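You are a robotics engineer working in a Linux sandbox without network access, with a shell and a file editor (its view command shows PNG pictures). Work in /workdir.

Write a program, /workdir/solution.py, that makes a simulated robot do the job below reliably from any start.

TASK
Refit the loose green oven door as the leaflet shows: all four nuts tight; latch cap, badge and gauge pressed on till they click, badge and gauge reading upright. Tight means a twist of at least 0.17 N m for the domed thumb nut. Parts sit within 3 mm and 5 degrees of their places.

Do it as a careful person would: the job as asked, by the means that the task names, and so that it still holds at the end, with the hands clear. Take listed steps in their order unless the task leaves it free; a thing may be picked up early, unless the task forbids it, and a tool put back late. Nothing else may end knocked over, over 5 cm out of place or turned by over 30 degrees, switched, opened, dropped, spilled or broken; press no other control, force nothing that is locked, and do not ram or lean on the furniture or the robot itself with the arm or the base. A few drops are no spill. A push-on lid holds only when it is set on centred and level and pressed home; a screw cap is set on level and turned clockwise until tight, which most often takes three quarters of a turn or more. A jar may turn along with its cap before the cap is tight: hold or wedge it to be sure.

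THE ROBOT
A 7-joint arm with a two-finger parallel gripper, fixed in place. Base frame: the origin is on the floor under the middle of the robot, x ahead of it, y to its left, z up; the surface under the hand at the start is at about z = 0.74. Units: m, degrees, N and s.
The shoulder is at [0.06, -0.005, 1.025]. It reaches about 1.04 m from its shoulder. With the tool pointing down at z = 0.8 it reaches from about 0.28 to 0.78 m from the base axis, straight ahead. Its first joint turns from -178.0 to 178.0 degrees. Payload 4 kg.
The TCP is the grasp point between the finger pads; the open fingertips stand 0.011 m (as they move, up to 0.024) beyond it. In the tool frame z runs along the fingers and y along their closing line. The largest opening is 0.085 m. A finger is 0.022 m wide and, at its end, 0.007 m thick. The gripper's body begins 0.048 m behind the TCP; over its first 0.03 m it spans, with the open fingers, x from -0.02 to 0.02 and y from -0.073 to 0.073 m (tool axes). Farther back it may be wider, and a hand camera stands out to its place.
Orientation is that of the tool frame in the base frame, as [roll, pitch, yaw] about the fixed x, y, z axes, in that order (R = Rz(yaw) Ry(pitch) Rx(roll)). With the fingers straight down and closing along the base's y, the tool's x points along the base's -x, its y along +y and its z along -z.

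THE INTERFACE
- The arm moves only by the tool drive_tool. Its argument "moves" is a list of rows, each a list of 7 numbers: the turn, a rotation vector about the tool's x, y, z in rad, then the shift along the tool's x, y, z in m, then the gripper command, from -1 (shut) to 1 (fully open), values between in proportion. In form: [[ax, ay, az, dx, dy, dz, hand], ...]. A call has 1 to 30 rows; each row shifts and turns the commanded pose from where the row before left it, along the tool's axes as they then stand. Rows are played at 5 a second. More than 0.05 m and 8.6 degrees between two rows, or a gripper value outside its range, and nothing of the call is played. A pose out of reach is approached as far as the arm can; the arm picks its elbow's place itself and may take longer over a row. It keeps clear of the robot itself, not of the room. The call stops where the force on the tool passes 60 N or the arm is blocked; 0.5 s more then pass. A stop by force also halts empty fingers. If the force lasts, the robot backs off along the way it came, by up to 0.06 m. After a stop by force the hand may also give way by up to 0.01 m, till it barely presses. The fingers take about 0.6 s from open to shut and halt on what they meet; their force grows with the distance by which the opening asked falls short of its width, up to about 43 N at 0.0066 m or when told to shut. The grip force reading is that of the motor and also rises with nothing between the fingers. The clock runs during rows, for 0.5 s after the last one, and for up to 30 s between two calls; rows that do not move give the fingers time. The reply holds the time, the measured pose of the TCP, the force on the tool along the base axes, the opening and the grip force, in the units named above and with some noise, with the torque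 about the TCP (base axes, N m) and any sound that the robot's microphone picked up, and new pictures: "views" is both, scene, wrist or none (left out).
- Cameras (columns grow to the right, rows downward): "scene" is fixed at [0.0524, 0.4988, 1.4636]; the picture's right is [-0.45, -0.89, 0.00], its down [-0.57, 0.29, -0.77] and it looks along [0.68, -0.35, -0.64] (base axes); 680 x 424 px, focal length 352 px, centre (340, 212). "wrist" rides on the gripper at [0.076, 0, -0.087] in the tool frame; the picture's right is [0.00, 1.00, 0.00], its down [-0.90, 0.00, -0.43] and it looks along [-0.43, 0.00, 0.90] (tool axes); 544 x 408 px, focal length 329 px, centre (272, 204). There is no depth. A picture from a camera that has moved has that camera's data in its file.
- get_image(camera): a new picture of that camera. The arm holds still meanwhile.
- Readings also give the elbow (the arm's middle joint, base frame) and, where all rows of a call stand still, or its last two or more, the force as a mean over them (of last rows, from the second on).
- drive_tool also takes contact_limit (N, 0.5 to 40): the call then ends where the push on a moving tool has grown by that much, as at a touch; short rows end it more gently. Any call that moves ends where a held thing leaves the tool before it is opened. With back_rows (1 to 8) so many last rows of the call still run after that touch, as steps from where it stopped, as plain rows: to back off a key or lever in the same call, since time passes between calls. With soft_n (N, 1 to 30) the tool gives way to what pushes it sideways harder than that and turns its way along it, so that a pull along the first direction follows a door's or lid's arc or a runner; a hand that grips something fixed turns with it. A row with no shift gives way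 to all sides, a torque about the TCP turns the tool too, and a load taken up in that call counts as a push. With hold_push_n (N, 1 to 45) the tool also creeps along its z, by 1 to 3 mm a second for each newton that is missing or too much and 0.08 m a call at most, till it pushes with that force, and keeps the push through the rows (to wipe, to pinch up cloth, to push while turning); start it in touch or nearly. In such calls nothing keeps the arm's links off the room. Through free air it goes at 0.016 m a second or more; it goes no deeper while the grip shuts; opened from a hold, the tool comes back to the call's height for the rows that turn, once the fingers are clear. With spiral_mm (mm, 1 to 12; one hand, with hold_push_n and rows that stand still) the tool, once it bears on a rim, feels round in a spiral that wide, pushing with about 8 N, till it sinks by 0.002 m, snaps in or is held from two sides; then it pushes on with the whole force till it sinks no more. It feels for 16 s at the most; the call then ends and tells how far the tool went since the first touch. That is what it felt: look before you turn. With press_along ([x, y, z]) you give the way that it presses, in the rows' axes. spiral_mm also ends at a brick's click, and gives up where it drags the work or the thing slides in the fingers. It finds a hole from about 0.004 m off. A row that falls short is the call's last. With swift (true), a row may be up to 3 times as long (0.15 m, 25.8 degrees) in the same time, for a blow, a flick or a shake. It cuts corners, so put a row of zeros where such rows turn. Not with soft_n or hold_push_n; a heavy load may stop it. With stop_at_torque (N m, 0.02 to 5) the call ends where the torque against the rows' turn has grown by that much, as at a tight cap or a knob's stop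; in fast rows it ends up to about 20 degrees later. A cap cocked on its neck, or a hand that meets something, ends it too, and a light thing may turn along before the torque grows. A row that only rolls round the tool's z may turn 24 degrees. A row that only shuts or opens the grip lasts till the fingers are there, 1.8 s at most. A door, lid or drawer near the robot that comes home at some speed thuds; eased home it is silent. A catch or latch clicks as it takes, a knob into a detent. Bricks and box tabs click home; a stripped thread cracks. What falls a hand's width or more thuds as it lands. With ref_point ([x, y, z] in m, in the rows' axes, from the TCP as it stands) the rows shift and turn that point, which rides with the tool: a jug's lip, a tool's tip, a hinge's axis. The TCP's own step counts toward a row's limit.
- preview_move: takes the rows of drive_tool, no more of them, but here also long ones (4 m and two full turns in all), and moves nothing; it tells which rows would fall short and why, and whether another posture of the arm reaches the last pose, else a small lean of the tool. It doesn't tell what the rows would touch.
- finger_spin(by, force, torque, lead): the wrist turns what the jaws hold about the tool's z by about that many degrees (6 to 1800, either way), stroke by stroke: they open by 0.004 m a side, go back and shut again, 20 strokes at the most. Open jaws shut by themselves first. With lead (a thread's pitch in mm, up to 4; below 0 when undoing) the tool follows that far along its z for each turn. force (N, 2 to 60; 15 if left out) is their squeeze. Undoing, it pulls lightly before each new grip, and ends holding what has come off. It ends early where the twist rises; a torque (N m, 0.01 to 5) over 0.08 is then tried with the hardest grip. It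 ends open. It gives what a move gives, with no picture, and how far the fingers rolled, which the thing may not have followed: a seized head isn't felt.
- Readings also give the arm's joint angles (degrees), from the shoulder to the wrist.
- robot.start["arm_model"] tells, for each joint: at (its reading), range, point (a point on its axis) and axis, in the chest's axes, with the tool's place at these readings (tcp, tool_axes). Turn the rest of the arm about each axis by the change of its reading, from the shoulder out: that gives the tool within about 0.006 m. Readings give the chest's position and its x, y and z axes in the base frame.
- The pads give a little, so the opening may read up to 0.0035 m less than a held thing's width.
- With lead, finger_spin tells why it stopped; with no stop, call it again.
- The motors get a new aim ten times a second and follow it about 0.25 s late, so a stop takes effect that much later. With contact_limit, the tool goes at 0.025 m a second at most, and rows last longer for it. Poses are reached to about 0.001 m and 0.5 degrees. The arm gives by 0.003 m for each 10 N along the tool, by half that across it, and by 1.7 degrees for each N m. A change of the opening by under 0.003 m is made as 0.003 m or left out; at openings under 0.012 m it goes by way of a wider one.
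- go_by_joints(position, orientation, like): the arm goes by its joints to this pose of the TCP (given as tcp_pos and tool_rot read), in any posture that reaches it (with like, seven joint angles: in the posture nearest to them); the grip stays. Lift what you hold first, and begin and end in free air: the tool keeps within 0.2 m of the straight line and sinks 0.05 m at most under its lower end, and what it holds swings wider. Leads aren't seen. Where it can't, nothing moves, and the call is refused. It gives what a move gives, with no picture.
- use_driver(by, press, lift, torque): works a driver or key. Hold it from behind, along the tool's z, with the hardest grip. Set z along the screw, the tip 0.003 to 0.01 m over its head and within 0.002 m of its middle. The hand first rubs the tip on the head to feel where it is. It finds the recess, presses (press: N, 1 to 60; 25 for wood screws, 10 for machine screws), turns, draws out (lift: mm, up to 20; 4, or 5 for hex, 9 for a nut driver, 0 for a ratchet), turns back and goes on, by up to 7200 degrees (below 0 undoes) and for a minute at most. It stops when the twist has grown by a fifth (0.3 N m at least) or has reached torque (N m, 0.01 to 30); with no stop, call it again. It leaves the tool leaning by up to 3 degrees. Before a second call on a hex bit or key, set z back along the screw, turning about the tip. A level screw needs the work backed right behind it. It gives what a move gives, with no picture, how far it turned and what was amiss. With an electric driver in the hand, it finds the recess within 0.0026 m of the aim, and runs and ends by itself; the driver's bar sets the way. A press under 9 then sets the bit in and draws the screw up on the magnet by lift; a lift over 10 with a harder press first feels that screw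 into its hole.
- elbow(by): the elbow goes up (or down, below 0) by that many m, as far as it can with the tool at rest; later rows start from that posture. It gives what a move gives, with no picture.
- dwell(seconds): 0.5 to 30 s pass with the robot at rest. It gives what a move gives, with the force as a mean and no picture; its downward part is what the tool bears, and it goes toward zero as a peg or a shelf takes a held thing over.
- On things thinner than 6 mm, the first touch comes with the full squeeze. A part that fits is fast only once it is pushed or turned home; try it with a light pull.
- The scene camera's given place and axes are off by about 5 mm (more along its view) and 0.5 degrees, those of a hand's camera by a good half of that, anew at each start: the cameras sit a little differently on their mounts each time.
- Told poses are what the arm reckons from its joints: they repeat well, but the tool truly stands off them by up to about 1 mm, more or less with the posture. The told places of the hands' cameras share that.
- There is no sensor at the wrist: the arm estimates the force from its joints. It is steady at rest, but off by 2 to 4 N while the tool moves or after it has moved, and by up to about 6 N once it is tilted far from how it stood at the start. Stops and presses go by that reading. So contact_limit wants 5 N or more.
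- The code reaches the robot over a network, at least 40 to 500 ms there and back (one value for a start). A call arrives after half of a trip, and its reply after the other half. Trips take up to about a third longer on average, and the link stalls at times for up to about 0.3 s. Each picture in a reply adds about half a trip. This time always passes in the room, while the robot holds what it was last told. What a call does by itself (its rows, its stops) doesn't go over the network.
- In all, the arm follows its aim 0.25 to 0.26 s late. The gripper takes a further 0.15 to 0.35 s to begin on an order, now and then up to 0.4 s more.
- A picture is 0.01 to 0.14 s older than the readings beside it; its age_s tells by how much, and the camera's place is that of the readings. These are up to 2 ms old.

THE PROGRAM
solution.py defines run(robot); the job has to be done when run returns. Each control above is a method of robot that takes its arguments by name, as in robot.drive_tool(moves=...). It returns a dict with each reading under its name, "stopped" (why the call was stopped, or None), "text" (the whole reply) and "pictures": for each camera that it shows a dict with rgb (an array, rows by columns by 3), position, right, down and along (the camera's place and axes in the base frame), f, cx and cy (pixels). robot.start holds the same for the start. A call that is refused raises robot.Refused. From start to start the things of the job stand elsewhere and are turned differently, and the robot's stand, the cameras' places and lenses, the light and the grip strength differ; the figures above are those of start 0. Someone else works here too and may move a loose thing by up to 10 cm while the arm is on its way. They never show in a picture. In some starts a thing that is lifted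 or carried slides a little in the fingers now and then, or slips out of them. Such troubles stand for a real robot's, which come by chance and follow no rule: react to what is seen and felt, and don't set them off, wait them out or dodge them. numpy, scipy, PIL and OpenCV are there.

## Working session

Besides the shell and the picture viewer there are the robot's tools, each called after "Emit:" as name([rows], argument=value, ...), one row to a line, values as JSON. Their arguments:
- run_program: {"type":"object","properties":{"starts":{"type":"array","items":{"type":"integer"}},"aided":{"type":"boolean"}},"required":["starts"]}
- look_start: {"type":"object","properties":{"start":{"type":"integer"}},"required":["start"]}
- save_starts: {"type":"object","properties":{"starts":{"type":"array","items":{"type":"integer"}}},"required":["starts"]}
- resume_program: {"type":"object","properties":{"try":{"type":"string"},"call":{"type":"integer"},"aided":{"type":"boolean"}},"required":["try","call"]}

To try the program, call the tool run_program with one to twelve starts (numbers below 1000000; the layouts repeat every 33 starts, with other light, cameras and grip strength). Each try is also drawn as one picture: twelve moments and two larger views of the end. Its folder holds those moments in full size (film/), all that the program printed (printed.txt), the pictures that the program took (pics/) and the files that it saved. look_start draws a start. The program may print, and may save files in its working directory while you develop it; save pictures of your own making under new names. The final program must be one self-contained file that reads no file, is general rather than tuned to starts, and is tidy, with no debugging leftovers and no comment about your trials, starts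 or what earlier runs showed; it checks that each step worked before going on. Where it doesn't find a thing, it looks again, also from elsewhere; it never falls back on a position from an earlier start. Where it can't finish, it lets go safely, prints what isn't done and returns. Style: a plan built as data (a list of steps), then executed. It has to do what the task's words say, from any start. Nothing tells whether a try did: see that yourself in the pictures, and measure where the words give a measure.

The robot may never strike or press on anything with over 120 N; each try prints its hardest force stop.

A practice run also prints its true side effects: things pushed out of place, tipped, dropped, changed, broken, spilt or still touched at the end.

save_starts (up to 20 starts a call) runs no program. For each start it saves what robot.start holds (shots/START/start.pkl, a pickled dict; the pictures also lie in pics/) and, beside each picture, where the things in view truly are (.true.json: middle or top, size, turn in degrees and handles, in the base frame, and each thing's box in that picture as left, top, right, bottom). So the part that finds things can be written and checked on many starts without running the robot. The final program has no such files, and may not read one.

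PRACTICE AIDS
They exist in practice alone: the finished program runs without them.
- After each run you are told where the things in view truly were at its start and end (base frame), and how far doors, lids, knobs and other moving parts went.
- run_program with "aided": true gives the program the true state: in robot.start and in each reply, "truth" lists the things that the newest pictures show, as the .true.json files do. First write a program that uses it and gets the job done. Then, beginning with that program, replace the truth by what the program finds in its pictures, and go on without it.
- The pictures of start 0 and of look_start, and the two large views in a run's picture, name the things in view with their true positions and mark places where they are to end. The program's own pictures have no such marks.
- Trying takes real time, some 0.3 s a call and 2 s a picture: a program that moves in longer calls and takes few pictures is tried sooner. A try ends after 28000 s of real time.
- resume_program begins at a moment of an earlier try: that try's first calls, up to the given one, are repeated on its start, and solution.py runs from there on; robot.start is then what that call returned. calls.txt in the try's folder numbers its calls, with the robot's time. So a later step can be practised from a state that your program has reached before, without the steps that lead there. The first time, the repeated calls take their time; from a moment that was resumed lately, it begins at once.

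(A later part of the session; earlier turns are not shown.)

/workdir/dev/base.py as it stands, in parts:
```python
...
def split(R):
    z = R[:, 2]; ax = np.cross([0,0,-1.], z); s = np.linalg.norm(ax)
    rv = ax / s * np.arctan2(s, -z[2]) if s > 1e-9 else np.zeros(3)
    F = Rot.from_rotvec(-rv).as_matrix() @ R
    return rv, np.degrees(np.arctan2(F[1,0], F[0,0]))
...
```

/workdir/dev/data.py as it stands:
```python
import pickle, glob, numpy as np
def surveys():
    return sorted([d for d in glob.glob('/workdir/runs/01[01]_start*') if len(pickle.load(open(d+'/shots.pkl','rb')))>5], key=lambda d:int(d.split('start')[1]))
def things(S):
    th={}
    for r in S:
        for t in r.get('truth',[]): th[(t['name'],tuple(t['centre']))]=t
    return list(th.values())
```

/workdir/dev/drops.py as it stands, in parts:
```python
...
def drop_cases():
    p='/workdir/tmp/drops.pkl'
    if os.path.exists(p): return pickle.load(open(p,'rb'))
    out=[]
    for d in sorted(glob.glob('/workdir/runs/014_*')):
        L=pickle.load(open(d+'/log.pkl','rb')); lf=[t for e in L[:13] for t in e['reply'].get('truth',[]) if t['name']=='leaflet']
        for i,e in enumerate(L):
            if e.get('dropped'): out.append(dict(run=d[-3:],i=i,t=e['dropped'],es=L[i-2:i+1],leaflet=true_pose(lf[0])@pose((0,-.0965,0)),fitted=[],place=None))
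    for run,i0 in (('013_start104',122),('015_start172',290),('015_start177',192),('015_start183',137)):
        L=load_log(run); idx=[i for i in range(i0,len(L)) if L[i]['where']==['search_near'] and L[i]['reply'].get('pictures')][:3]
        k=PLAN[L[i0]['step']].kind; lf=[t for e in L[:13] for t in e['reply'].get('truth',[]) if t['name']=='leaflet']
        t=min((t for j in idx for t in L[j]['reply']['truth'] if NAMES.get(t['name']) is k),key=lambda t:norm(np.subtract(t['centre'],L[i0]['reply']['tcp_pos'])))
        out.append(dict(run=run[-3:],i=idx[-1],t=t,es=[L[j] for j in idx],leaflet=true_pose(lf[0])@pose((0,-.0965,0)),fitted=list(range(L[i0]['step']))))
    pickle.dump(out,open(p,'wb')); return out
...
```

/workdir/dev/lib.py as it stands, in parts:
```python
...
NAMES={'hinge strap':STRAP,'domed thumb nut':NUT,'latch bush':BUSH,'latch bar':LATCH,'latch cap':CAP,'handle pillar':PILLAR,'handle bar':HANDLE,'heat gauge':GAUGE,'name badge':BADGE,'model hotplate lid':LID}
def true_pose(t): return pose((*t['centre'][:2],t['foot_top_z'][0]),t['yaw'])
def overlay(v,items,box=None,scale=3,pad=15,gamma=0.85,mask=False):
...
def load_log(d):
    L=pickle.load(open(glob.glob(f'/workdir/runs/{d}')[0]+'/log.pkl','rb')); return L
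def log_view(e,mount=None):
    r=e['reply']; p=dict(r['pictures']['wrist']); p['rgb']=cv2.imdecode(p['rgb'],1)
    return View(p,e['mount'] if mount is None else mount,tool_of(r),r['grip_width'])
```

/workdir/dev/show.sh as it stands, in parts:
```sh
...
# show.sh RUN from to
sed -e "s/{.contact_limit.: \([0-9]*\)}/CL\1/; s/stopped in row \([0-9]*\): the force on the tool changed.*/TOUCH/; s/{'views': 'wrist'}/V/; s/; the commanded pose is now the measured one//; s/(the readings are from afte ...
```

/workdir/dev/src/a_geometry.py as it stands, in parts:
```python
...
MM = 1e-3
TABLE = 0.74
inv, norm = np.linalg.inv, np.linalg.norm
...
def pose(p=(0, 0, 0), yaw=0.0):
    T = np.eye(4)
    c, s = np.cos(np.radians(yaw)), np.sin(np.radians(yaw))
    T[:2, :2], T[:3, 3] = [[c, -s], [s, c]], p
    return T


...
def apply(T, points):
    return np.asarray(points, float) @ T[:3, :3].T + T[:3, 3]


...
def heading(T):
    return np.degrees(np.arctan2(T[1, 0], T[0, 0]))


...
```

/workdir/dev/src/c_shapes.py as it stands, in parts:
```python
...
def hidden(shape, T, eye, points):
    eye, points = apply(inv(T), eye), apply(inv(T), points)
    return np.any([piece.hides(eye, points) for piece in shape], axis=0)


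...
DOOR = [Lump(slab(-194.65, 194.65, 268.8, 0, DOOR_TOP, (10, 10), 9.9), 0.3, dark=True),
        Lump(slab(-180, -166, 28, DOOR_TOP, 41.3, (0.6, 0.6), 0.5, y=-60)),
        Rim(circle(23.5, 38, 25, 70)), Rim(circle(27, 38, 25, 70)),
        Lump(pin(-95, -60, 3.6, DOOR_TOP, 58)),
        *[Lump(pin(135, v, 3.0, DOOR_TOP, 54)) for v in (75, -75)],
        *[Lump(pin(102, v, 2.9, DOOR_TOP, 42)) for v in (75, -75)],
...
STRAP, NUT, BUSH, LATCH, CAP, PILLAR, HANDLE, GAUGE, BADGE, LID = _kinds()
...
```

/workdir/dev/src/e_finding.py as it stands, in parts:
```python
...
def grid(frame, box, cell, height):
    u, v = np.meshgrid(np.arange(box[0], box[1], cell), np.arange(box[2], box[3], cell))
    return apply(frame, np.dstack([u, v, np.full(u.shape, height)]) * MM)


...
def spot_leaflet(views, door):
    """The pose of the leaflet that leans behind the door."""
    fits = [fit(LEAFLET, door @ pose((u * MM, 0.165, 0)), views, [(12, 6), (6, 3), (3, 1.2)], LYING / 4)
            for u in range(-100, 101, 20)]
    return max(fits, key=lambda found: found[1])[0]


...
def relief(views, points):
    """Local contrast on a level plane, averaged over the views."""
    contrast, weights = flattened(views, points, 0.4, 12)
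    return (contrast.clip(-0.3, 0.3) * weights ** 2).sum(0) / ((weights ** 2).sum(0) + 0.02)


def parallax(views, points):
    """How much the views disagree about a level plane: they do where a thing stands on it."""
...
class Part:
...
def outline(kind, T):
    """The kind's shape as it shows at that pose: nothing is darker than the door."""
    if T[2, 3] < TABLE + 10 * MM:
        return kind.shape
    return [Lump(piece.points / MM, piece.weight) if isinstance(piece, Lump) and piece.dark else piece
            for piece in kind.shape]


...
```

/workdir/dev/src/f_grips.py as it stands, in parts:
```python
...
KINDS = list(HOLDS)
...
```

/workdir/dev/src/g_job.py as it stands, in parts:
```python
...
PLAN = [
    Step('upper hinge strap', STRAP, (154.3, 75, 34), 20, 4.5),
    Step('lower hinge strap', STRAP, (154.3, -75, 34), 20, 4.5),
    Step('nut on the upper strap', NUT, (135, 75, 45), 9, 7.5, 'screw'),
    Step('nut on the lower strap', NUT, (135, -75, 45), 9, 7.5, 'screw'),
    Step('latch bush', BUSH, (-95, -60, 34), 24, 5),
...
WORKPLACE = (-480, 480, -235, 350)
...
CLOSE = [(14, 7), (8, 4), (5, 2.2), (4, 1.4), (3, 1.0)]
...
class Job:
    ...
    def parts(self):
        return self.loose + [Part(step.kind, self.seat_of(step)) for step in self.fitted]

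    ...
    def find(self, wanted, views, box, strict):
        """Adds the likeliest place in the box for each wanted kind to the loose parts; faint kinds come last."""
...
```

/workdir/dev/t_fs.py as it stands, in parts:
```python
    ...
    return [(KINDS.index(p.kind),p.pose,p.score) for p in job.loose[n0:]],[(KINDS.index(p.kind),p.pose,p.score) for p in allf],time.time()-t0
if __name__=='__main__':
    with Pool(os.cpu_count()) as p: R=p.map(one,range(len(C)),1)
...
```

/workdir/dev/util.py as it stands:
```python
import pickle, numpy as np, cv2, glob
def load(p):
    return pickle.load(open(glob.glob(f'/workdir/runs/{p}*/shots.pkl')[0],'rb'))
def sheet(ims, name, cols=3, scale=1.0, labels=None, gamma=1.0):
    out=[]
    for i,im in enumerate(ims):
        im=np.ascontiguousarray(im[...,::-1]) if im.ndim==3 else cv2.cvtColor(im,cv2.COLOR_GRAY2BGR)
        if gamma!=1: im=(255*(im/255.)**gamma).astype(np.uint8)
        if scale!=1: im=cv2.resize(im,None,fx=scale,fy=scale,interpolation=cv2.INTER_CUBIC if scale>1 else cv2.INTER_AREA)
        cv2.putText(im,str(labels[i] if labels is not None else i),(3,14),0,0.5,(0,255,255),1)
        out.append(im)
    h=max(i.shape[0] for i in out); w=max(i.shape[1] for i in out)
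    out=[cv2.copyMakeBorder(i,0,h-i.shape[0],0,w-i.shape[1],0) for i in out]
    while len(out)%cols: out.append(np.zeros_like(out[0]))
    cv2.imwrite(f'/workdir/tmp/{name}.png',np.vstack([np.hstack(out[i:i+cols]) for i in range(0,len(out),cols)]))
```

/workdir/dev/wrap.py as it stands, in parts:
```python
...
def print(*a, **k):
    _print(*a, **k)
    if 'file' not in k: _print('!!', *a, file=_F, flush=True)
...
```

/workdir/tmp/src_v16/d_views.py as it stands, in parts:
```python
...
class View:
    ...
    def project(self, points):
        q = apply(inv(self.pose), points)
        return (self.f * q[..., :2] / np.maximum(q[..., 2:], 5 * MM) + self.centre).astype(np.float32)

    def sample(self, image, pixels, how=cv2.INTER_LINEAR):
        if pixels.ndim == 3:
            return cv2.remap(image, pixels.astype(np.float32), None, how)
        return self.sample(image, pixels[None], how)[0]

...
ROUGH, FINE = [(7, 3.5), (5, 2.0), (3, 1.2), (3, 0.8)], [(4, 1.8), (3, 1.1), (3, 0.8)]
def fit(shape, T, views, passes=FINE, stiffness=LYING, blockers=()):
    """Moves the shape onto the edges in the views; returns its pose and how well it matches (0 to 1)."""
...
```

```bash
cd /workdir/dev; cat drops.py | head -40; cat > c16.py <<'E'
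# search_near cases and close looks from the sabotage batch
from lib import *
import os
FORM={v:k for k,v in list(globals().items()) if isinstance(v,Kind)}
def cases(pattern='016_start*'):
    C=[]
    for d in sorted(glob.glob('/workdir/runs/'+pattern)):
        L=load_log(os.path.basename(d)); V=[i for i,e in enumerate(L) if e.get('where') and e['reply'].get('pictures') and 'wrist' in e['reply']['pictures']]
        txt=open(d+'/log.txt').read().split('\n'); n=0; done=set(); cur=None; leaf=None
        for line in txt:
            if line.startswith('  #'): n=int(line.split()[0][1:])
            if line.startswith('== '): cur=int(line.split()[1]); done.add(cur)
            if line.startswith('!! FAILED'): done.discard(int(line.split()[2]))
            if line.startswith('   FIND True'):
                idx=[i for i in V if i<=n][-3:]
                if leaf is None:
                    e0=[i for i in V][:11]; door=next(e['door'] for e in L if e.get('door') is not None); mount=next(e['mount'] for e in L if e.get('door') is not None)
                    leaf=spot_leaflet([log_view(L[i],mount) for i in e0],door)
                es=[L[i] for i in idx]
                C.append(dict(run=os.path.basename(d),n=n,es=es,step=L[n]['step'],fitted=sorted(done-{cur}),bench=door,leaflet=leaf,line=line))
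    return C
def job_of(c):
    e=c['es'][-1]; job=Job.__new__(Job); job.door=e['door']; job.bench=c['bench']; job.leaflet=c['leaflet']; job.fitted=[PLAN[i] for i in c['fitted']]; job.held=None
    by={k.name:k for k in KINDS if not k.fallen}; job.loose=[Part(by[n],p) for n,p in e['loose']]; job.doubted=[]
    return job
def missing(c):
    """true things of the step's kind that are neither known nor fitted"""
    job=job_of(c); kind=PLAN[c['step']].kind; T={}
    out=[]
    for e in c['es']:
        for t in e['reply'].get('truth',[]):
            if NAMES.get(t['name']) is kind and not any(norm(np.array(t['centre'][:2])-p.pose[:2,3])<0.015 for p in job.parts() if p.kind is kind) and not any(norm(np.subtract(t['centre'],o['centre']))<0.005 for o in out): out.append(t)
    return out
def box_of(c,job):
    v=log_view(c['es'][1]); target=v.pose[:3,3]+v.pose[:3,2]*0.33
    u,w,_=apply(inv(job.bench),target)/MM
    return tuple(np.clip(np.round([u-190,u+190,w-190,w+190]),np.repeat(WORKPLACE[::2],2),np.repeat(WORKPLACE[1::2],2)))
if __name__=='__main__':
    C=cases(); pickle.dump(C,open('/workdir/tmp/c16.pkl','wb'))
    for k,c in enumerate(C): print(k,c['run'][-3:],c['n'],PLAN[c['step']].kind.name,[(t['tilt'],round(t['foot_top_z'][0]*1000-740)) for t in missing(c)],c['line'][13:40])
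E
python c16.py | awk '{printf "%s | ", $0} NR%2==0{print ""}' | cut -c1-200
```

```text
from lib import *
def drop_cases():
    p='/workdir/tmp/drops.pkl'
    if os.path.exists(p): return pickle.load(open(p,'rb'))
    out=[]
    for d in sorted(glob.glob('/workdir/runs/014_*')):
        L=pickle.load(open(d+'/log.pkl','rb')); lf=[t for e in L[:13] for t in e['reply'].get('truth',[]) if t['name']=='leaflet']
        for i,e in enumerate(L):
            if e.get('dropped'): out.append(dict(run=d[-3:],i=i,t=e['dropped'],es=L[i-2:i+1],leaflet=true_pose(lf[0])@pose((0,-.0965,0)),fitted=[],place=None))
    for run,i0 in (('013_start104',122),('015_start172',290),('015_start177',192),('015_start183',137)):
        L=load_log(run); idx=[i for i in range(i0,len(L)) if L[i]['where']==['search_near'] and L[i]['reply'].get('pictures')][:3]
        k=PLAN[L[i0]['step']].kind; lf=[t for e in L[:13] for t in e['reply'].get('truth',[]) if t['name']=='leaflet']
        t=min((t for j in idx for t in L[j]['reply']['truth'] if NAMES.get(t['name']) is k),key=lambda t:norm(np.subtract(t['centre'],L[i0]['reply']['tcp_pos'])))
        out.append(dict(run=run[-3:],i=idx[-1],t=t,es=[L[j] for j in idx],leaflet=true_pose(lf[0])@pose((0,-.0965,0)),fitted=list(range(L[i0]['step']))))
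    pickle.dump(out,open(p,'wb')); return out
import os
0 200 42 nut [(90, -5)] [('NUT', 0.84, F, 'true til | 1 200 93 latch bar [(0, 34)] [('LATCH', 1.2, T, 'true ti | 
2 200 120 latch cap [(0, 34)] [('CAP', 0.85, T, 'true til | 3 200 153 pillar [(90, -3)] [('PILLAR_ON_SIDE', 0.99, F | 
4 200 196 handle bar [(0, 34)] [('HANDLE', 1.45, T, 'true  | 5 201 26 hinge strap [(0, 34)] [('STRAP', 1.05, T, 'true t | 
6 201 57 nut [(90, -5)] [('NUT', 0.87, F, 'true til | 7 201 70 nut [(90, -5)] [] | 
8 201 97 latch bush [(0, 34)] [('BUSH', 1.55, T, 'true ti | 9 201 134 latch cap [] [('CAP', 1.41, F, None)] | 
10 201 192 pillar [(0, 0), (90, -4)] [('PILLAR_ON_SIDE', 1.13, F | 11 202 27 hinge strap [(0, 34)] [] | 
12 202 78 nut [(90, 41)] [('NUT', 1.01, T, 'true til | 13 202 89 nut [(90, 41)] [('NUT', 1.0, T, 'true tilt | 
14 202 112 nut [(90, -4)] [] | 15 202 152 latch bush [(0, 34)] [('BUSH', 1.55, T, 'true ti | 
16 202 178 latch bar [(0, 34)] [('LATCH', 1.49, T, 'true t | 17 202 205 latch cap [(89, 29)] [] | 
18 202 240 latch cap [(89, 29)] [] | 19 202 252 pillar [(90, -3)] [('PILLAR_ON_SIDE', 0.93, F | 
20 203 27 hinge strap [(0, 34)] [('STRAP', 0.97, F, 'true t | 21 203 30 hinge strap [(0, 34)] [('STRAP_ON_LEFT', 1.05, F, | 
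22 203 33 hinge strap [(0, 34)] [('STRAP_ON_RIGHT', 1.0, F, | 23 203 36 hinge strap [(0, 34)] [] | 
24 203 137 latch bush [] [('BUSH', 1.42, F, None)] | 25 203 175 latch cap [(90, -2)] [('CAP', 1.11, F, 'true til | 
26 203 179 latch cap [(90, -2)] [('CAP', 1.18, F, 'true til | 27 203 193 latch cap [(90, -2)] [('CAP_ON_SIDE', 1.38, F, ' | 
28 203 233 pillar [(90, -4)] [('PILLAR_ON_SIDE', 1.03, F | 29 203 269 pillar [(90, -4)] [('PILLAR_ON_SIDE', 0.89, F | 
30 203 304 handle bar [(11, 34)] [('HANDLE', 1.41, T, 'true  | 31 203 324 handle bar [(10, 34)] [('HANDLE', 1.42, T, 'true  | 
32 203 346 handle bar [(9, 34)] [('HANDLE', 1.39, T, 'true  | 33 204 93 latch bush [(0, 34)] [('BUSH', 1.56, T, 'true ti | 
34 204 132 latch cap [(0, 34)] [('CAP', 0.8, T, 'true tilt | 35 204 164 pillar [(90, -3)] [('PILLAR_ON_SIDE', 0.98, F | 
36 204 200 pillar [(90, 34)] [('PILLAR_ON_SIDE', 1.22, T | 37 204 236 handle bar [(0, 34)] [('HANDLE', 1.62, T, 'true  | 
38 205 39 nut [(90, -4)] [('NUT', 1.0, F, 'true tilt | 39 205 50 nut [(90, -4)] [('NUT', 0.97, F, 'true til | 
40 205 111 latch bush [(0, 34)] [('BUSH', 1.57, T, 'true ti | 41 205 162 latch cap [(180, 0)] [] | 
42 205 222 pillar [(90, -4)] [('PILLAR_ON_SIDE', 1.02, F | 43 205 268 handle bar [(0, 34)] [('HANDLE', 1.39, T, 'true  | 
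44 206 41 nut [(90, -5)] [('NUT', 1.04, F, 'true til | 45 206 51 nut [(90, -5)] [('NUT', 1.0, F, 'true tilt | 
46 206 61 nut [(90, -5)] [('NUT_ON_SIDE', 0.96, F, ' | 47 206 71 nut [(90, -5)] [] | 
48 206 100 latch bush [(0, 34)] [('BUSH', 1.5, T, 'true til | 49 206 124 latch bar [(0, 34)] [('LATCH', 1.37, T, 'true t | 
50 206 148 latch cap [(180, 0)] [('CAP', 1.43, F, 'true til | 51 206 274 pillar [(90, 0)] [('PILLAR_ON_SIDE', 1.05, F | 
52 206 308 handle bar [(0, 34)] [('HANDLE', 1.61, T, 'true  | 53 207 42 nut [(90, 0)] [('NUT', 0.95, F, 'true til | 
54 207 52 nut [(90, 0)] [('NUT_ON_SIDE', 0.95, F, ' | 55 207 94 latch bush [(0, 34)] [('BUSH', 1.55, T, 'true ti | 
56 207 118 latch bar [(0, 34)] [('LATCH', 1.55, T, 'true t | 57 207 144 latch cap [(180, 34)] [] | 
58 207 159 latch cap [(180, 34)] [] | 59 207 225 pillar [(90, 34)] [('PILLAR_ON_SIDE', 1.14, T | 
60 207 259 pillar [(90, 31)] [('PILLAR_ON_SIDE', 1.19, T | 61 207 292 handle bar [(0, 0)] [('HANDLE', 1.46, F, 'true  | 
62 208 51 nut [(180, 0)] [('NUT_INVERTED', 1.15, F,  | 63 208 68 nut [(0, 0)] [('NUT', 0.84, F, 'true til | 
64 208 99 latch bush [(0, 34)] [('BUSH', 1.49, T, 'true ti | 65 208 122 latch bar [(0, 34)] [('LATCH', 1.45, T, 'true t | 
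66 208 154 latch cap [(180, 0)] [('CAP', 1.39, F, 'true til | 67 208 231 pillar [(90, -3)] [('PILLAR_ON_SIDE', 1.12, F | 
68 208 269 pillar [(90, 30)] [('PILLAR_ON_SIDE', 1.21, T | 69 208 303 handle bar [(0, 34)] [('HANDLE', 1.68, T, 'true  | 
70 209 29 hinge strap [(0, 34)] [('STRAP', 0.98, T, 'true t | 71 210 50 nut [(90, 29)] [('NUT_ON_SIDE', 1.06, T, ' | 
72 210 90 latch bush [(0, 34)] [('BUSH', 1.57, T, 'true ti | 73 210 114 latch bar [(0, 34)] [('LATCH', 1.58, T, 'true t | 
74 210 139 latch cap [(90, -4)] [('CAP_ON_SIDE', 1.38, F, ' | 75 210 180 pillar [(90, 0)] [('PILLAR_ON_SIDE', 1.12, F | 
76 210 184 pillar [(90, 0)] [('PILLAR_ON_SIDE', 1.1, F, | 77 211 30 hinge strap [(0, 34)] [('STRAP_ON_RIGHT', 0.84, F | 
78 211 33 hinge strap [(0, 34)] [('STRAP_ON_RIGHT', 0.82, T | 79 211 38 hinge strap [(0, 34)] [] | 
80 211 138 latch bush [(0, 0)] [('BUSH', 1.15, F, 'true ti | 81 211 162 latch bar [(0, 34)] [('LATCH', 1.1, T, 'true ti | 
82 211 188 latch cap [(0, 34)] [('CAP', 0.79, T, 'true til | 83 211 220 pillar [(90, -3)] [('PILLAR_ON_SIDE', 0.92, F | 
84 211 224 pillar [(90, -3)] [('PILLAR_ON_SIDE', 1.08, F | 85 211 230 pillar [(90, -3)] [('PILLAR_ON_SIDE', 1.06, F | 
86 211 235 pillar [(90, -3)] [] | 87 211 262 pillar [(90, -3)] [] | 
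88 211 279 pillar [(90, -3)] [] | 
```

```bash
cd /workdir/dev; cat > a.py <<'E'
from c16 import *
C=pickle.load(open('/workdir/tmp/c16.pkl','rb')); ims=[]
for k in (5,11,20,70,77):
    c=C[k]; job=job_of(c); views=[log_view(e) for e in c['es']]; t=missing(c)[0]
    T=true_pose(t); box=(-110,110,-60,60)
    fr=pose(T[:3,3],heading(T))
    rel=relief(views,grid(fr,box,1.0,8)); par=parallax(views,grid(fr,box,1.0,0))
    row=[]
    for v in views:
        im=v.sample(v.rgb,v.project(grid(fr,box,0.7,11))); row.append((255*(im/255).clip(0,1)**0.55).astype(np.uint8))
    for m in ((rel/0.6+0.5),par): row.append(cv2.resize(np.dstack([(m.clip(0,1)*255).astype(np.uint8)]*3),row[0].shape[1::-1]))
    ims+=row
    print(k,[round(fit(outline(STRAP,T),T@pose(yaw=y),views,ROUGH,blockers=[(DOOR[:1],job.door)])[1],2) for y in (0,180)])
sheet(ims,'a',cols=5)
E
python a.py
```

```text
5 [np.float64(0.54), np.float64(0.34)]
11 [np.float64(0.45), np.float64(0.28)]
20 [np.float64(0.51), np.float64(0.32)]
70 [np.float64(0.45), np.float64(0.32)]
77 [np.float64(0.34), np.float64(0.24)]
```

View /workdir/tmp/a.png

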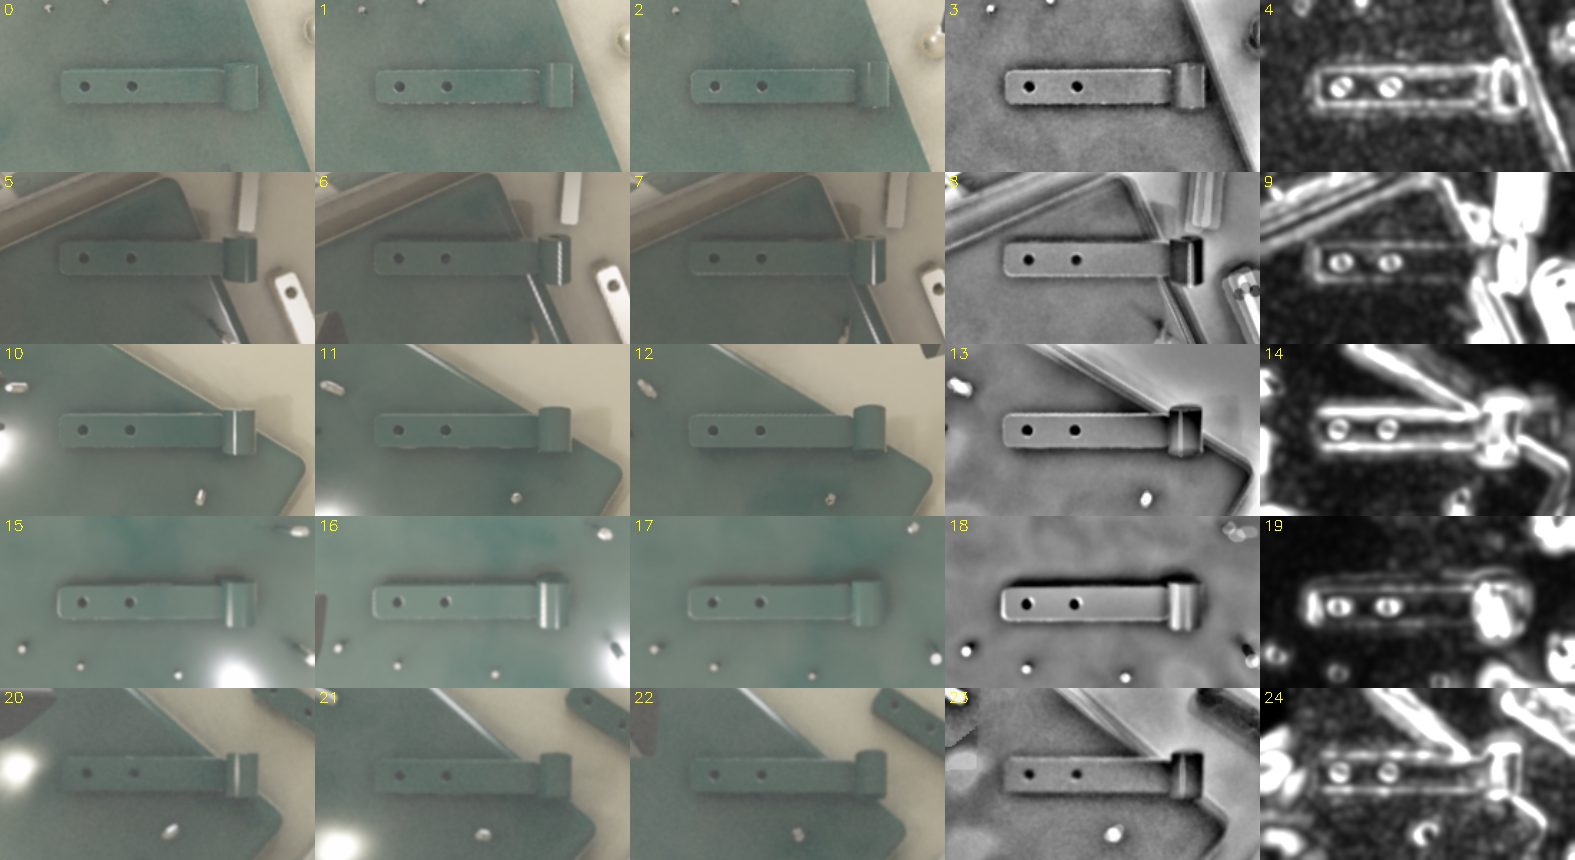

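```bash
cd /workdir/dev; cat > t16.py <<'E'
# Job.find on the sabotage cases; prints the wrong ones
from c16 import *
import lib
from multiprocessing import Pool
cv2.setNumThreads(1)
C=pickle.load(open('/workdir/tmp/c16.pkl','rb'))
_s=sightings
def one(n):
    c=C[n]; job=job_of(c); views=[log_view(e) for e in c['es']]; kind=PLAN[c['step']].kind
    job.tumbled={kind}; n0=len(job.loose); allf=[]
    def sp(*a): r=_s(*a); allf.extend(r); return r
    lib.sightings=sp
    job.find([kind],views,box_of(c,job),True)
    return [(FORM[p.kind],p.pose,p.score) for p in job.loose[n0:]],[(FORM[p.kind],p.pose,p.score) for p in allf]
def report(R,only=None):
    for n,(got,allf) in R.items():
        M=missing(C[n]); M=[t for t in M if t['tilt']>45] or M
        if not M: continue
        t=M[0]; d=lambda T: norm(T[:2,3]-t['centre'][:2])*1000
        lim=15; near=sorted([a for a in allf if d(a[1])<lim and (a[1][2,3]>.75)==(t['foot_top_z'][0]>.76)],key=lambda a:-a[2]); far=sorted([a for a in allf if d(a[1])>=lim],key=lambda a:-a[2])
        best={}
        for a in near: best.setdefault(a[0].replace(FORM[PLAN[C[n]['step']].kind],'')or'UP','%.2f/%.0f'%(a[2],d(a[1])))
        want='UP' if t['tilt']<45 else '_INVERTED' if t['tilt']>135 else '_ON_SIDE'
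        ok=got and d(got[0][1])<6 and (got[0][0].endswith(want) or want=='UP' and '_' not in got[0][0])
        if not ok or only: print(n,'ok ' if ok else 'BAD',t['name'][-9:],t['tilt'],'door' if t['foot_top_z'][0]>.76 else '',' '.join(k+' '+v for k,v in best.items()),'| false',far and '%s %.2f %s'%(far[0][0],far[0][2],'door'*int(far[0][1][2,3]>.75)))
if __name__=='__main__':
    names=sys.argv[1].split(',') if len(sys.argv)>1 else None
    N=[n for n in range(len(C)) if not names or any(s in PLAN[C[n]['step']].kind.name for s in names)]
    with Pool(2) as p: R=dict(zip(N,p.map(one,N,1)))
    pickle.dump(R,open('/workdir/tmp/t16.pkl','wb')); report(R,names)
E
time python t16.py strap,nut,cap,pillar
```

```text
0 BAD thumb nut 90  _ON_SIDE 0.89/6 UP 0.84/2 _INVERTED 0.47/4 | false NUT_ON_SIDE 0.62 
2 ok  latch cap 0 door UP 0.85/1 _ON_SIDE 0.77/5 _INVERTED 0.73/2 | false CAP 0.69 
3 BAD le pillar 90  _ON_SIDE 0.99/6 UP 0.51/8 | false PILLAR_ON_SIDE 0.51 
5 ok  nge strap 0 door UP 1.05/1 | false STRAP_ON_RIGHT 1.08 
6 ok  thumb nut 90  _ON_SIDE 1.01/1 UP 0.87/3 _INVERTED 0.52/13 | false NUT_ON_SIDE 0.69 
7 BAD thumb nut 90  _ON_SIDE 0.95/4 UP 0.88/3 _INVERTED 0.48/6 | false NUT_ON_SIDE 0.65 
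10 ok  le pillar 90  _ON_SIDE 1.13/5 UP 0.51/7 | false PILLAR 0.94 
11 BAD nge strap 0 door  | false STRAP_ON_LEFT 0.74 door
12 ok  thumb nut 90 door _ON_SIDE 1.14/1 UP 1.01/1 _INVERTED 1.00/4 | false NUT_ON_SIDE 0.68 
13 ok  thumb nut 90 door _ON_SIDE 1.16/1 _INVERTED 1.01/4 UP 1.00/2 | false NUT_ON_SIDE 0.70 
14 BAD thumb nut 90   | false NUT_ON_SIDE 0.68 
17 BAD latch cap 89 door _ON_SIDE 0.84/2 UP 0.80/4 _INVERTED 0.62/3 | false CAP 0.75 
18 BAD latch cap 89 door _ON_SIDE 0.83/1 UP 0.81/4 _INVERTED 0.64/4 | false CAP_ON_SIDE 0.57 
19 ok  le pillar 90  _ON_SIDE 0.93/1 UP 0.59/4 | false PILLAR_ON_SIDE 0.64 door
20 BAD nge strap 0 door  | false STRAP 0.97 
21 BAD nge strap 0 door  | false STRAP_ON_RIGHT 0.99 
22 BAD nge strap 0 door  | false STRAP_ON_RIGHT 1.00 
23 BAD nge strap 0 door  | false STRAP_ON_RIGHT 0.84 door
25 BAD latch cap 90  UP 1.11/1 _INVERTED 1.08/5 _ON_SIDE 1.06/1 | false CAP_ON_SIDE 0.69 
26 ok  latch cap 90  _ON_SIDE 1.37/1 UP 1.18/4 _INVERTED 1.06/6 | false CAP_ON_SIDE 0.66 
27 ok  latch cap 90  _ON_SIDE 1.38/0 UP 1.11/1 _INVERTED 1.10/5 | false CAP_ON_SIDE 0.66 
28 ok  le pillar 90  _ON_SIDE 1.03/3 UP 0.56/6 | false PILLAR_ON_SIDE 0.67 
29 ok  le pillar 90  _ON_SIDE 0.89/5 UP 0.61/8 | false PILLAR_ON_SIDE 0.51 
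34 ok  latch cap 0 door UP 0.80/1 _ON_SIDE 0.77/5 _INVERTED 0.73/2 | false CAP 0.58 
35 ok  le pillar 90  _ON_SIDE 0.98/1 UP 0.51/4 | false PILLAR_ON_SIDE 0.52 
36 ok  le pillar 90 door _ON_SIDE 1.22/6 UP 0.84/7 | false PILLAR_ON_SIDE 0.58 
38 BAD thumb nut 90  _ON_SIDE 1.02/1 UP 1.00/2 _INVERTED 0.50/5 | false NUT_ON_SIDE 0.65 
39 BAD thumb nut 90  UP 0.97/4 _ON_SIDE 0.95/0 _INVERTED 0.49/13 | false NUT_ON_SIDE 0.65 
41 BAD latch cap 180   | false CAP_ON_SIDE 0.69 
42 ok  le pillar 90  _ON_SIDE 1.02/3 UP 0.65/4 | false PILLAR_ON_SIDE 0.66 
44 BAD thumb nut 90  UP 1.04/3 _ON_SIDE 1.04/2 _INVERTED 0.51/4 | false NUT_ON_SIDE 0.61 
45 BAD thumb nut 90  UP 1.00/5 _ON_SIDE 0.99/1 _INVERTED 0.53/4 | false NUT_ON_SIDE 0.64 
46 BAD thumb nut 90  UP 1.03/3 _ON_SIDE 0.96/2 _INVERTED 0.49/4 | false NUT_ON_SIDE 0.61 
47 BAD thumb nut 90  UP 1.02/3 _ON_SIDE 0.99/2 _INVERTED 0.52/4 | false NUT_ON_SIDE 0.65 
50 BAD latch cap 180  _INVERTED 1.47/0 UP 1.43/1 _ON_SIDE 1.12/3 | false CAP_ON_SIDE 0.81 
51 ok  le pillar 90  _ON_SIDE 1.05/2 UP 0.67/3 | false PILLAR_ON_SIDE 0.68 door
53 BAD thumb nut 90  _ON_SIDE 1.00/1 UP 0.95/4 _INVERTED 0.48/2 | false NUT_ON_SIDE 0.66 
54 BAD thumb nut 90  _ON_SIDE 0.95/2 UP 0.90/3 _INVERTED 0.48/4 | false NUT_ON_SIDE 0.62 
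57 ok  latch cap 180 door _INVERTED 1.26/1 UP 0.90/0 _ON_SIDE 0.87/3 | false CAP_ON_SIDE 0.91 
58 ok  latch cap 180 door _INVERTED 1.09/1 UP 0.90/6 _ON_SIDE 0.80/6 | false CAP_ON_SIDE 0.80 
59 ok  le pillar 90 door _ON_SIDE 1.14/1 UP 0.84/3 | false PILLAR_ON_SIDE 0.60 
60 ok  le pillar 90 door _ON_SIDE 1.19/6 UP 0.84/7 | false PILLAR_ON_SIDE 0.55 door
62 ok  thumb nut 180  _INVERTED 1.15/1 UP 0.93/1 _ON_SIDE 0.89/4 | false NUT_INVERTED 0.83 door
63 ok  thumb nut 0  UP 0.84/5 _ON_SIDE 0.78/5 _INVERTED 0.54/8 | false NUT_ON_SIDE 0.64 door
66 BAD latch cap 180  _INVERTED 1.42/0 UP 1.39/1 _ON_SIDE 1.12/3 | false CAP_ON_SIDE 0.81 
67 ok  le pillar 90  _ON_SIDE 1.12/1 UP 0.65/3 | false PILLAR_ON_SIDE 0.54 
68 ok  le pillar 90 door _ON_SIDE 1.21/2 UP 0.87/5 | false PILLAR 0.64 door
70 ok  nge strap 0 door UP 0.96/1 | false STRAP_ON_RIGHT 1.05 
71 ok  thumb nut 90 door _ON_SIDE 1.06/0 UP 0.87/1 _INVERTED 0.82/8 | false NUT_ON_SIDE 0.64 door
74 ok  latch cap 90  _ON_SIDE 1.38/1 UP 1.22/3 _INVERTED 1.16/3 | false CAP_ON_SIDE 0.69 
75 BAD le pillar 90  _ON_SIDE 1.12/6 UP 0.51/6 | false PILLAR_ON_SIDE 0.76 
76 ok  le pillar 90  _ON_SIDE 1.10/6 UP 0.51/5 | false PILLAR_ON_SIDE 0.74 
77 BAD nge strap 0 door  | false STRAP_ON_RIGHT 0.84 
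78 BAD nge strap 0 door  | false STRAP_ON_RIGHT 0.84 door
79 BAD nge strap 0 door _ON_RIGHT 0.72/4 _ON_LEFT 0.70/4 UP 0.55/8 | false STRAP_ON_RIGHT 0.73 door
82 ok  latch cap 0 door _ON_SIDE 0.80/5 UP 0.79/3 _INVERTED 0.74/6 | false CAP_ON_SIDE 0.60 
83 BAD le pillar 90  _ON_SIDE 0.92/9 UP 0.50/7 | false PILLAR_ON_SIDE 0.63 
84 ok  le pillar 90  _ON_SIDE 1.08/6 UP 0.49/9 | false PILLAR_ON_SIDE 0.66 
85 ok  le pillar 90  _ON_SIDE 1.06/6 UP 0.48/8 | false PILLAR_ON_SIDE 0.70 
86 ok  le pillar 90  _ON_SIDE 1.09/6 UP 0.50/7 | false PILLAR_ON_SIDE 0.68 
87 BAD le pillar 90   | false PILLAR_ON_SIDE 0.82 
88 BAD le pillar 90   | false PILLAR_ON_SIDE 0.82 
real	1m36.897s
user	3m10.849s
sys	0m0.864s
```

```bash
cd /workdir/dev; cat > r16.py <<'E'
# close looks of the sabotage batch, with the truth
from c16 import *
def recs(pattern='016_start*'):
    R=[]
    for d in sorted(glob.glob('/workdir/runs/'+pattern)):
        L=load_log(os.path.basename(d))
        for i,e in enumerate(L):
            if 'rec' in e:
                k=globals()[e['rec'][0]].upright
                T=[t for t in e['reply'].get('truth',[]) if NAMES.get(t['name']) is k]
                t=min(T,key=lambda t:norm(np.array(t['centre'][:2])-e['rec'][1][:2,3]),default=None)
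                if t and norm(np.array(t['centre'][:2])-e['rec'][1][:2,3])>0.03: t=None
                R.append(dict(run=d[-3:],i=i,e=e,t=t,kind=FORM[k]))
    return R
if __name__=='__main__':
    R=recs(); pickle.dump(R,open('/workdir/tmp/r16.pkl','wb'))
    import collections
    print(collections.Counter((r['kind'],r['t'] and round(r['t']['tilt']/90)*90) for r in R))
    print([r['t'] for r in R if r['kind']=='NUT' and r['t'] and r['t']['tilt']>45][0])
E
python r16.py; cat > a.py <<'E'
from r16 import *
R=pickle.load(open('/workdir/tmp/r16.pkl','rb'))
def crop(r):
    v=log_view(r['e']); c=np.array(r['t']['centre']); p=v.project(c[None])[0]; s=v.f*0.026/norm(c-v.pose[:3,3])
    im=cv2.getRectSubPix(v.rgb,(int(2*s),int(2*s)),(float(p[0]),float(p[1])))
    return cv2.resize((255*(im/255).clip(0,1)**0.7).astype(np.uint8),(150,150),interpolation=cv2.INTER_CUBIC)
kind=sys.argv[1]
S=[r for r in R if r['kind']==kind and r['t'] and r['t']['tilt']>45]
S=S[::max(1,len(S)//50)][:50]+[r for r in R if r['kind']==kind and r['t'] and r['t']['tilt']<45][::6][:10]
sheet([crop(r) for r in S],'a',cols=10,labels=['%d %s %s'%(r['t']['tilt'],r['e']['rec'][2].replace(kind,'').replace('_ON_','').replace('ERTED','') or 'UP','' if r['e']['rec'][5] else 'NO') for r in S])
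E
python a.py NUT
```

```text
Counter({('PILLAR', 0): 64, ('HANDLE', 0): 50, ('STRAP', 0): 48, ('NUT', 0): 40, ('NUT', 90): 40, ('BUSH', 0): 40, ('PILLAR', 90): 37, ('LATCH', 0): 36, ('CAP', 0): 34, ('CAP', 90): 21, ('CAP', 180): 16, ('CAP', None): 8, ('PILLAR', 180): 6, ('PILLAR', None): 6, ('BUSH', None): 2, ('NUT', 180): 2, ('STRAP', None): 2, ('NUT', None): 1})
{'name': 'domed thumb nut', 'centre': [0.366, -0.278, 0.752], 'size': [0.025, 0.024, 0.018], 'yaw': -93.0, 'tilt': 90, 'foot_top_z': [0.735, 0.769]}
```

View /workdir/tmp/a.png

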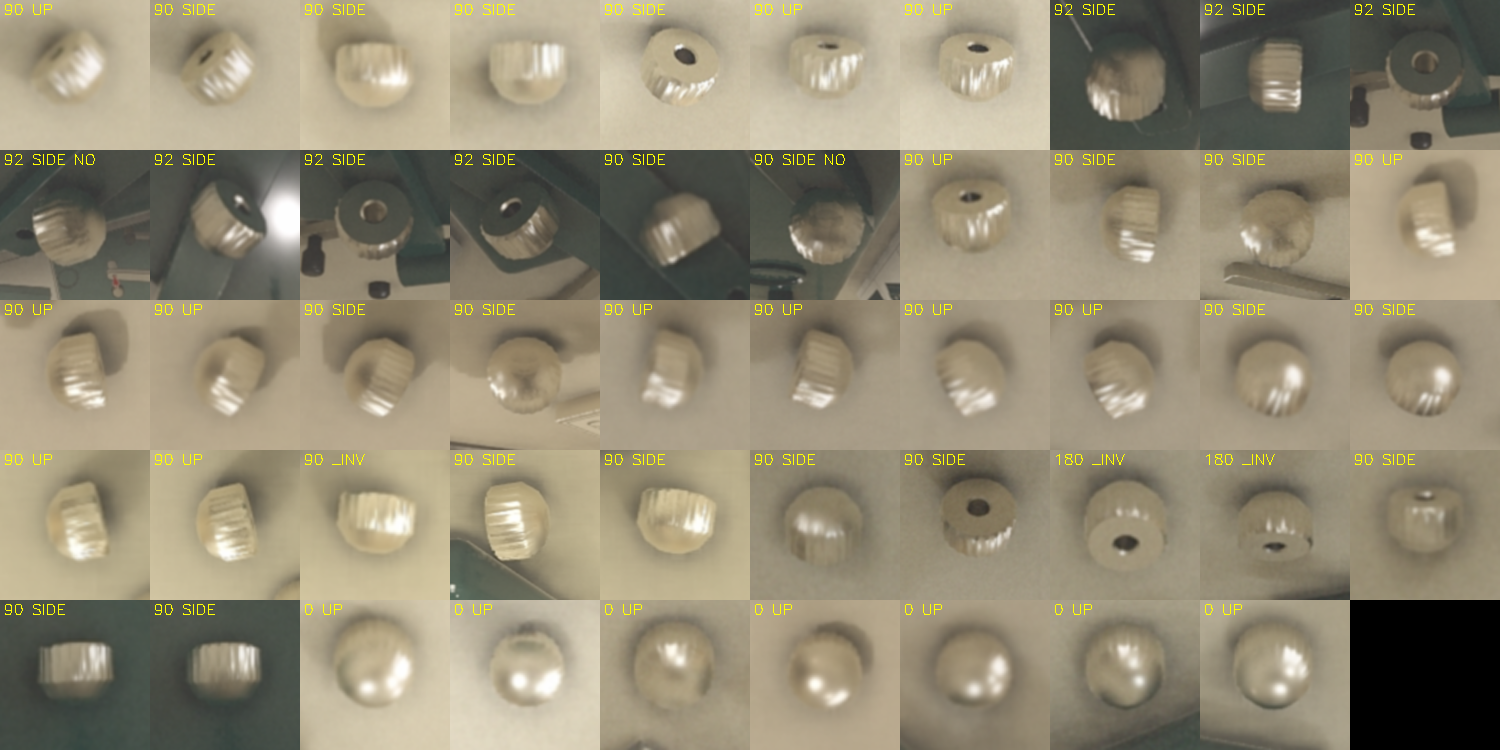

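```bash
cd /workdir/dev; python a.py CAP
```

```text
(no output)
```

View /workdir/tmp/a.png

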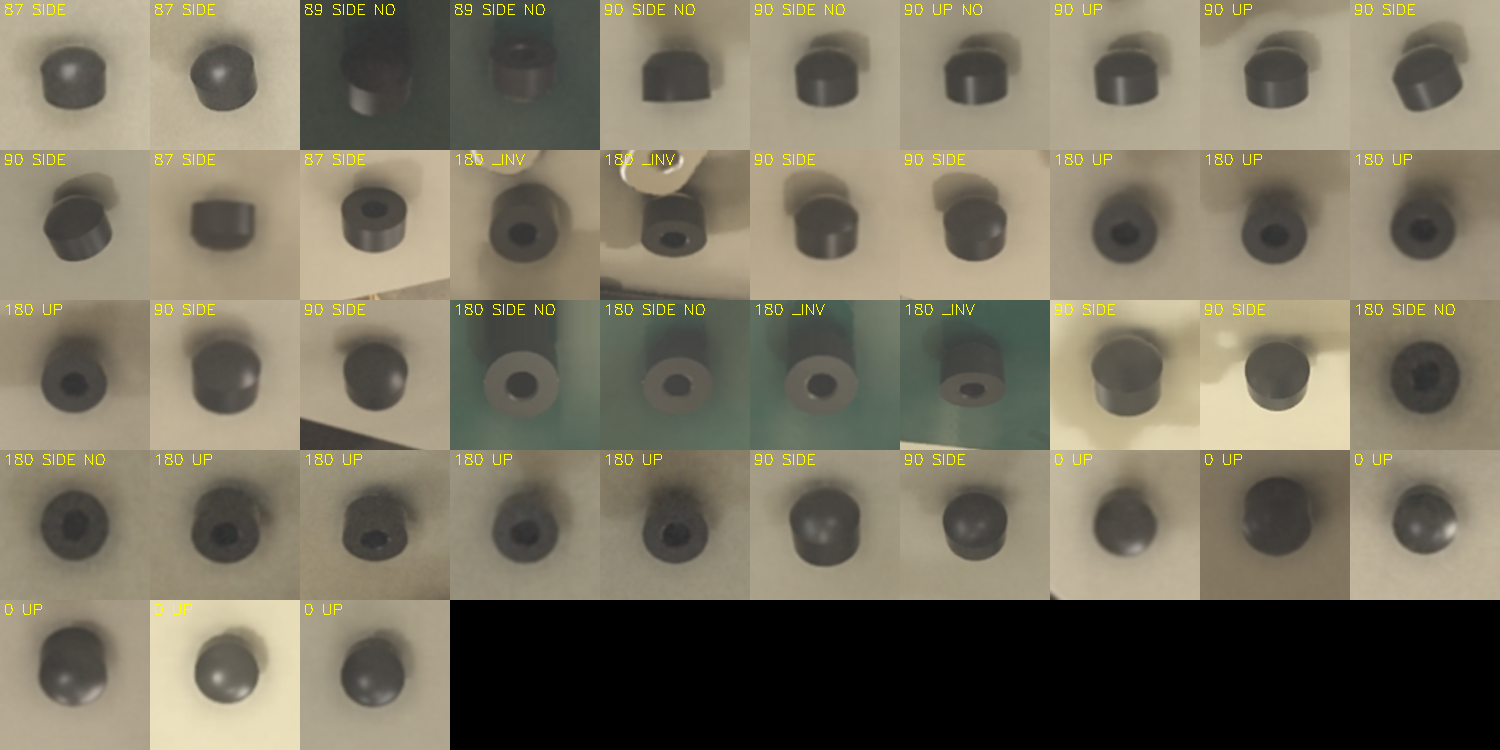

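```bash
cd /workdir/dev; cat > a.py <<'E'
from r16 import *
from multiprocessing import Pool
cv2.setNumThreads(1)
R=pickle.load(open('/workdir/tmp/r16.pkl','rb'))
def hollow(shape, T, views):
    contrasts = [0.0]
    for view, piece in itertools.product(views, shape):
        rim = apply(T, piece.points); middle = rim.mean(0)
        if piece.dark and not isinstance(piece, Lump) and not hidden(shape, T, view.pose[:3,3], rim).any():
            inner, outer = (np.log(view.sample(view.rgb, view.project(middle + k*(rim-middle))).mean(1) + 8) for k in (0.5, 1.6))
            contrasts.append(np.percentile(outer - inner, 25))
    return max(contrasts)
def one(n):
    r=R[n]; v=log_view(r['e']); k0=globals()[r['kind']]; out=[]
    P=pose((*r['t']['centre'][:2],TABLE+0.034*(r['t']['foot_top_z'][0]>.76)))@pose((.002,.001,0))
    for kind in [k for k in KINDS if k.upright is k0]:
        o=[]
        for yaw in range(0,360,30 if kind.length else 360):
            T,m=fit(outline(kind,P),P@pose(yaw=yaw),[v],CLOSE[1:],blockers=[(DOOR[:1],r['e']['door'])])
            o.append((m,hollow(kind.shape,T,[v]),norm(T[:2,3]-r['t']['centre'][:2])*1000))
        b=max(o,key=lambda x:x[0]+0.6*min(x[1],0.3)); out.append('%s %.2f %.2f %2.0f'%((FORM[kind].replace(r['kind'],'')[-4:] or 'UP',)+b))
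    return '%s %3d%s '%(r['kind'],r['t']['tilt'],'d' if P[2,3]>.75 else ' ')+' | '.join(out)
N=[n for n,r in enumerate(R) if r['kind'] in('NUT','CAP') and r['t'] and (r['t']['tilt']>45 and n%2==0 or n%9==0)]
with Pool(2) as p: O=sorted(p.map(one,N))
for a,b in zip(O[:len(O)//2],O[len(O)//2:]): print(a,'   ',b)
E
python a.py
```

```text
CAP   0  UP 0.51 0.00  1 | SIDE 0.33 0.00  1 | RTED 0.35 0.00  2     NUT   0  UP 0.37 0.00  0 | SIDE 0.22 0.10  4 | RTED 0.22 0.00  4
CAP  87  UP 0.31 0.00  2 | SIDE 0.42 0.00  1 | RTED 0.24 0.00  2     NUT  90  UP 0.18 0.00  2 | SIDE 0.35 0.00  3 | RTED 0.33 0.09  1
CAP  87  UP 0.33 0.00  4 | SIDE 0.51 0.00  1 | RTED 0.25 0.00  3     NUT  90  UP 0.19 0.00  3 | SIDE 0.39 0.00  3 | RTED 0.28 0.10  1
CAP  89d UP 0.17 0.00  1 | SIDE 0.18 0.00  2 | RTED 0.10 0.00  3     NUT  90  UP 0.20 0.00  1 | SIDE 0.26 0.00  4 | RTED 0.24 0.00  4
CAP  90  UP 0.20 0.00  0 | SIDE 0.45 0.00  0 | RTED 0.18 0.01  1     NUT  90  UP 0.21 0.00  2 | SIDE 0.33 0.00  2 | RTED 0.27 0.00  2
CAP  90  UP 0.25 0.00  2 | SIDE 0.39 0.00  3 | RTED 0.33 0.00  3     NUT  90  UP 0.22 0.00  4 | SIDE 0.29 0.01  2 | RTED 0.17 0.00  3
CAP  90  UP 0.25 0.00  3 | SIDE 0.48 0.00  1 | RTED 0.24 0.00  3     NUT  90  UP 0.24 0.00  1 | SIDE 0.38 0.79  1 | RTED 0.22 0.00  5
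CAP  90  UP 0.26 0.00  2 | SIDE 0.36 0.00  1 | RTED 0.20 0.00  1     NUT  90  UP 0.24 0.00  2 | SIDE 0.31 0.22  1 | RTED 0.28 0.00  4
CAP  90  UP 0.28 0.00  4 | SIDE 0.52 0.00  1 | RTED 0.25 0.00  2     NUT  90  UP 0.24 0.00  3 | SIDE 0.46 1.03  1 | RTED 0.26 0.00  5
CAP  90  UP 0.29 0.00  1 | SIDE 0.35 0.00  0 | RTED 0.17 0.01  4     NUT  90  UP 0.24 0.00  4 | SIDE 0.27 0.00  1 | RTED 0.17 0.00  2
CAP  90  UP 0.30 0.00  3 | SIDE 0.36 0.00  0 | RTED 0.21 0.00  1     NUT  90  UP 0.25 0.00  6 | SIDE 0.28 0.00  4 | RTED 0.27 0.00  1
CAP  90  UP 0.37 0.00  7 | SIDE 0.52 0.00  1 | RTED 0.36 0.00  3     NUT  90  UP 0.26 0.00  3 | SIDE 0.28 0.00  1 | RTED 0.15 0.00  1
CAP 180  UP 0.17 0.00  1 | SIDE 0.27 0.00  1 | RTED 0.46 0.34  0     NUT  90  UP 0.27 0.00  1 | SIDE 0.44 1.09  1 | RTED 0.27 0.00  5
CAP 180  UP 0.38 0.00  1 | SIDE 0.30 0.00  2 | RTED 0.43 0.29  1     NUT  90  UP 0.27 0.00  5 | SIDE 0.46 0.00  4 | RTED 0.23 0.00  5
CAP 180  UP 0.39 0.00  2 | SIDE 0.28 0.00  2 | RTED 0.46 0.34  0     NUT  90  UP 0.28 0.00  1 | SIDE 0.28 0.09  1 | RTED 0.15 0.00  7
CAP 180  UP 0.41 0.00  2 | SIDE 0.32 0.00  3 | RTED 0.48 0.32  0     NUT  90  UP 0.28 0.00  3 | SIDE 0.29 0.00  3 | RTED 0.33 0.00  3
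CAP 180  UP 0.41 0.00  4 | SIDE 0.23 0.00  3 | RTED 0.48 0.37  2     NUT  90  UP 0.29 0.00  3 | SIDE 0.31 0.00  1 | RTED 0.24 0.00  2
CAP 180  UP 0.43 0.00  2 | SIDE 0.30 0.00  1 | RTED 0.46 0.30  1     NUT  90d UP 0.09 0.00  6 | SIDE 0.10 0.08  2 | RTED 0.11 0.00  5
CAP 180  UP 0.46 0.00  1 | SIDE 0.26 0.00  2 | RTED 0.46 0.21  1     NUT  90d UP 0.20 0.00  1 | SIDE 0.28 0.00  0 | RTED 0.17 0.00  2
CAP 180d UP 0.16 0.00  5 | SIDE 0.27 0.00  2 | RTED 0.38 0.46  3     NUT  90d UP 0.24 0.00  3 | SIDE 0.28 0.00  2 | RTED 0.23 0.00  4
CAP 180d UP 0.29 0.00  2 | SIDE 0.28 0.00  1 | RTED 0.44 0.52  3     NUT  92d UP 0.08 0.00  4 | SIDE 0.29 0.00  9 | RTED 0.16 0.01  1
NUT   0  UP 0.29 0.00  0 | SIDE 0.22 0.00  4 | RTED 0.13 0.00  1     NUT  92d UP 0.12 0.00  6 | SIDE 0.13 0.06  2 | RTED 0.16 0.06  4
NUT   0  UP 0.29 0.00  1 | SIDE 0.30 0.00  7 | RTED 0.19 0.08  2     NUT  92d UP 0.13 0.00  3 | SIDE 0.13 0.05  2 | RTED 0.12 0.00  4
NUT   0  UP 0.30 0.00  1 | SIDE 0.28 0.00  6 | RTED 0.25 0.00  2     NUT  92d UP 0.18 0.00  3 | SIDE 0.22 0.15  4 | RTED 0.16 0.00  2
NUT   0  UP 0.36 0.00  2 | SIDE 0.30 0.08  5 | RTED 0.19 0.00  1     NUT 180  UP 0.28 0.00  4 | SIDE 0.27 0.00  1 | RTED 0.39 1.04  3
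```

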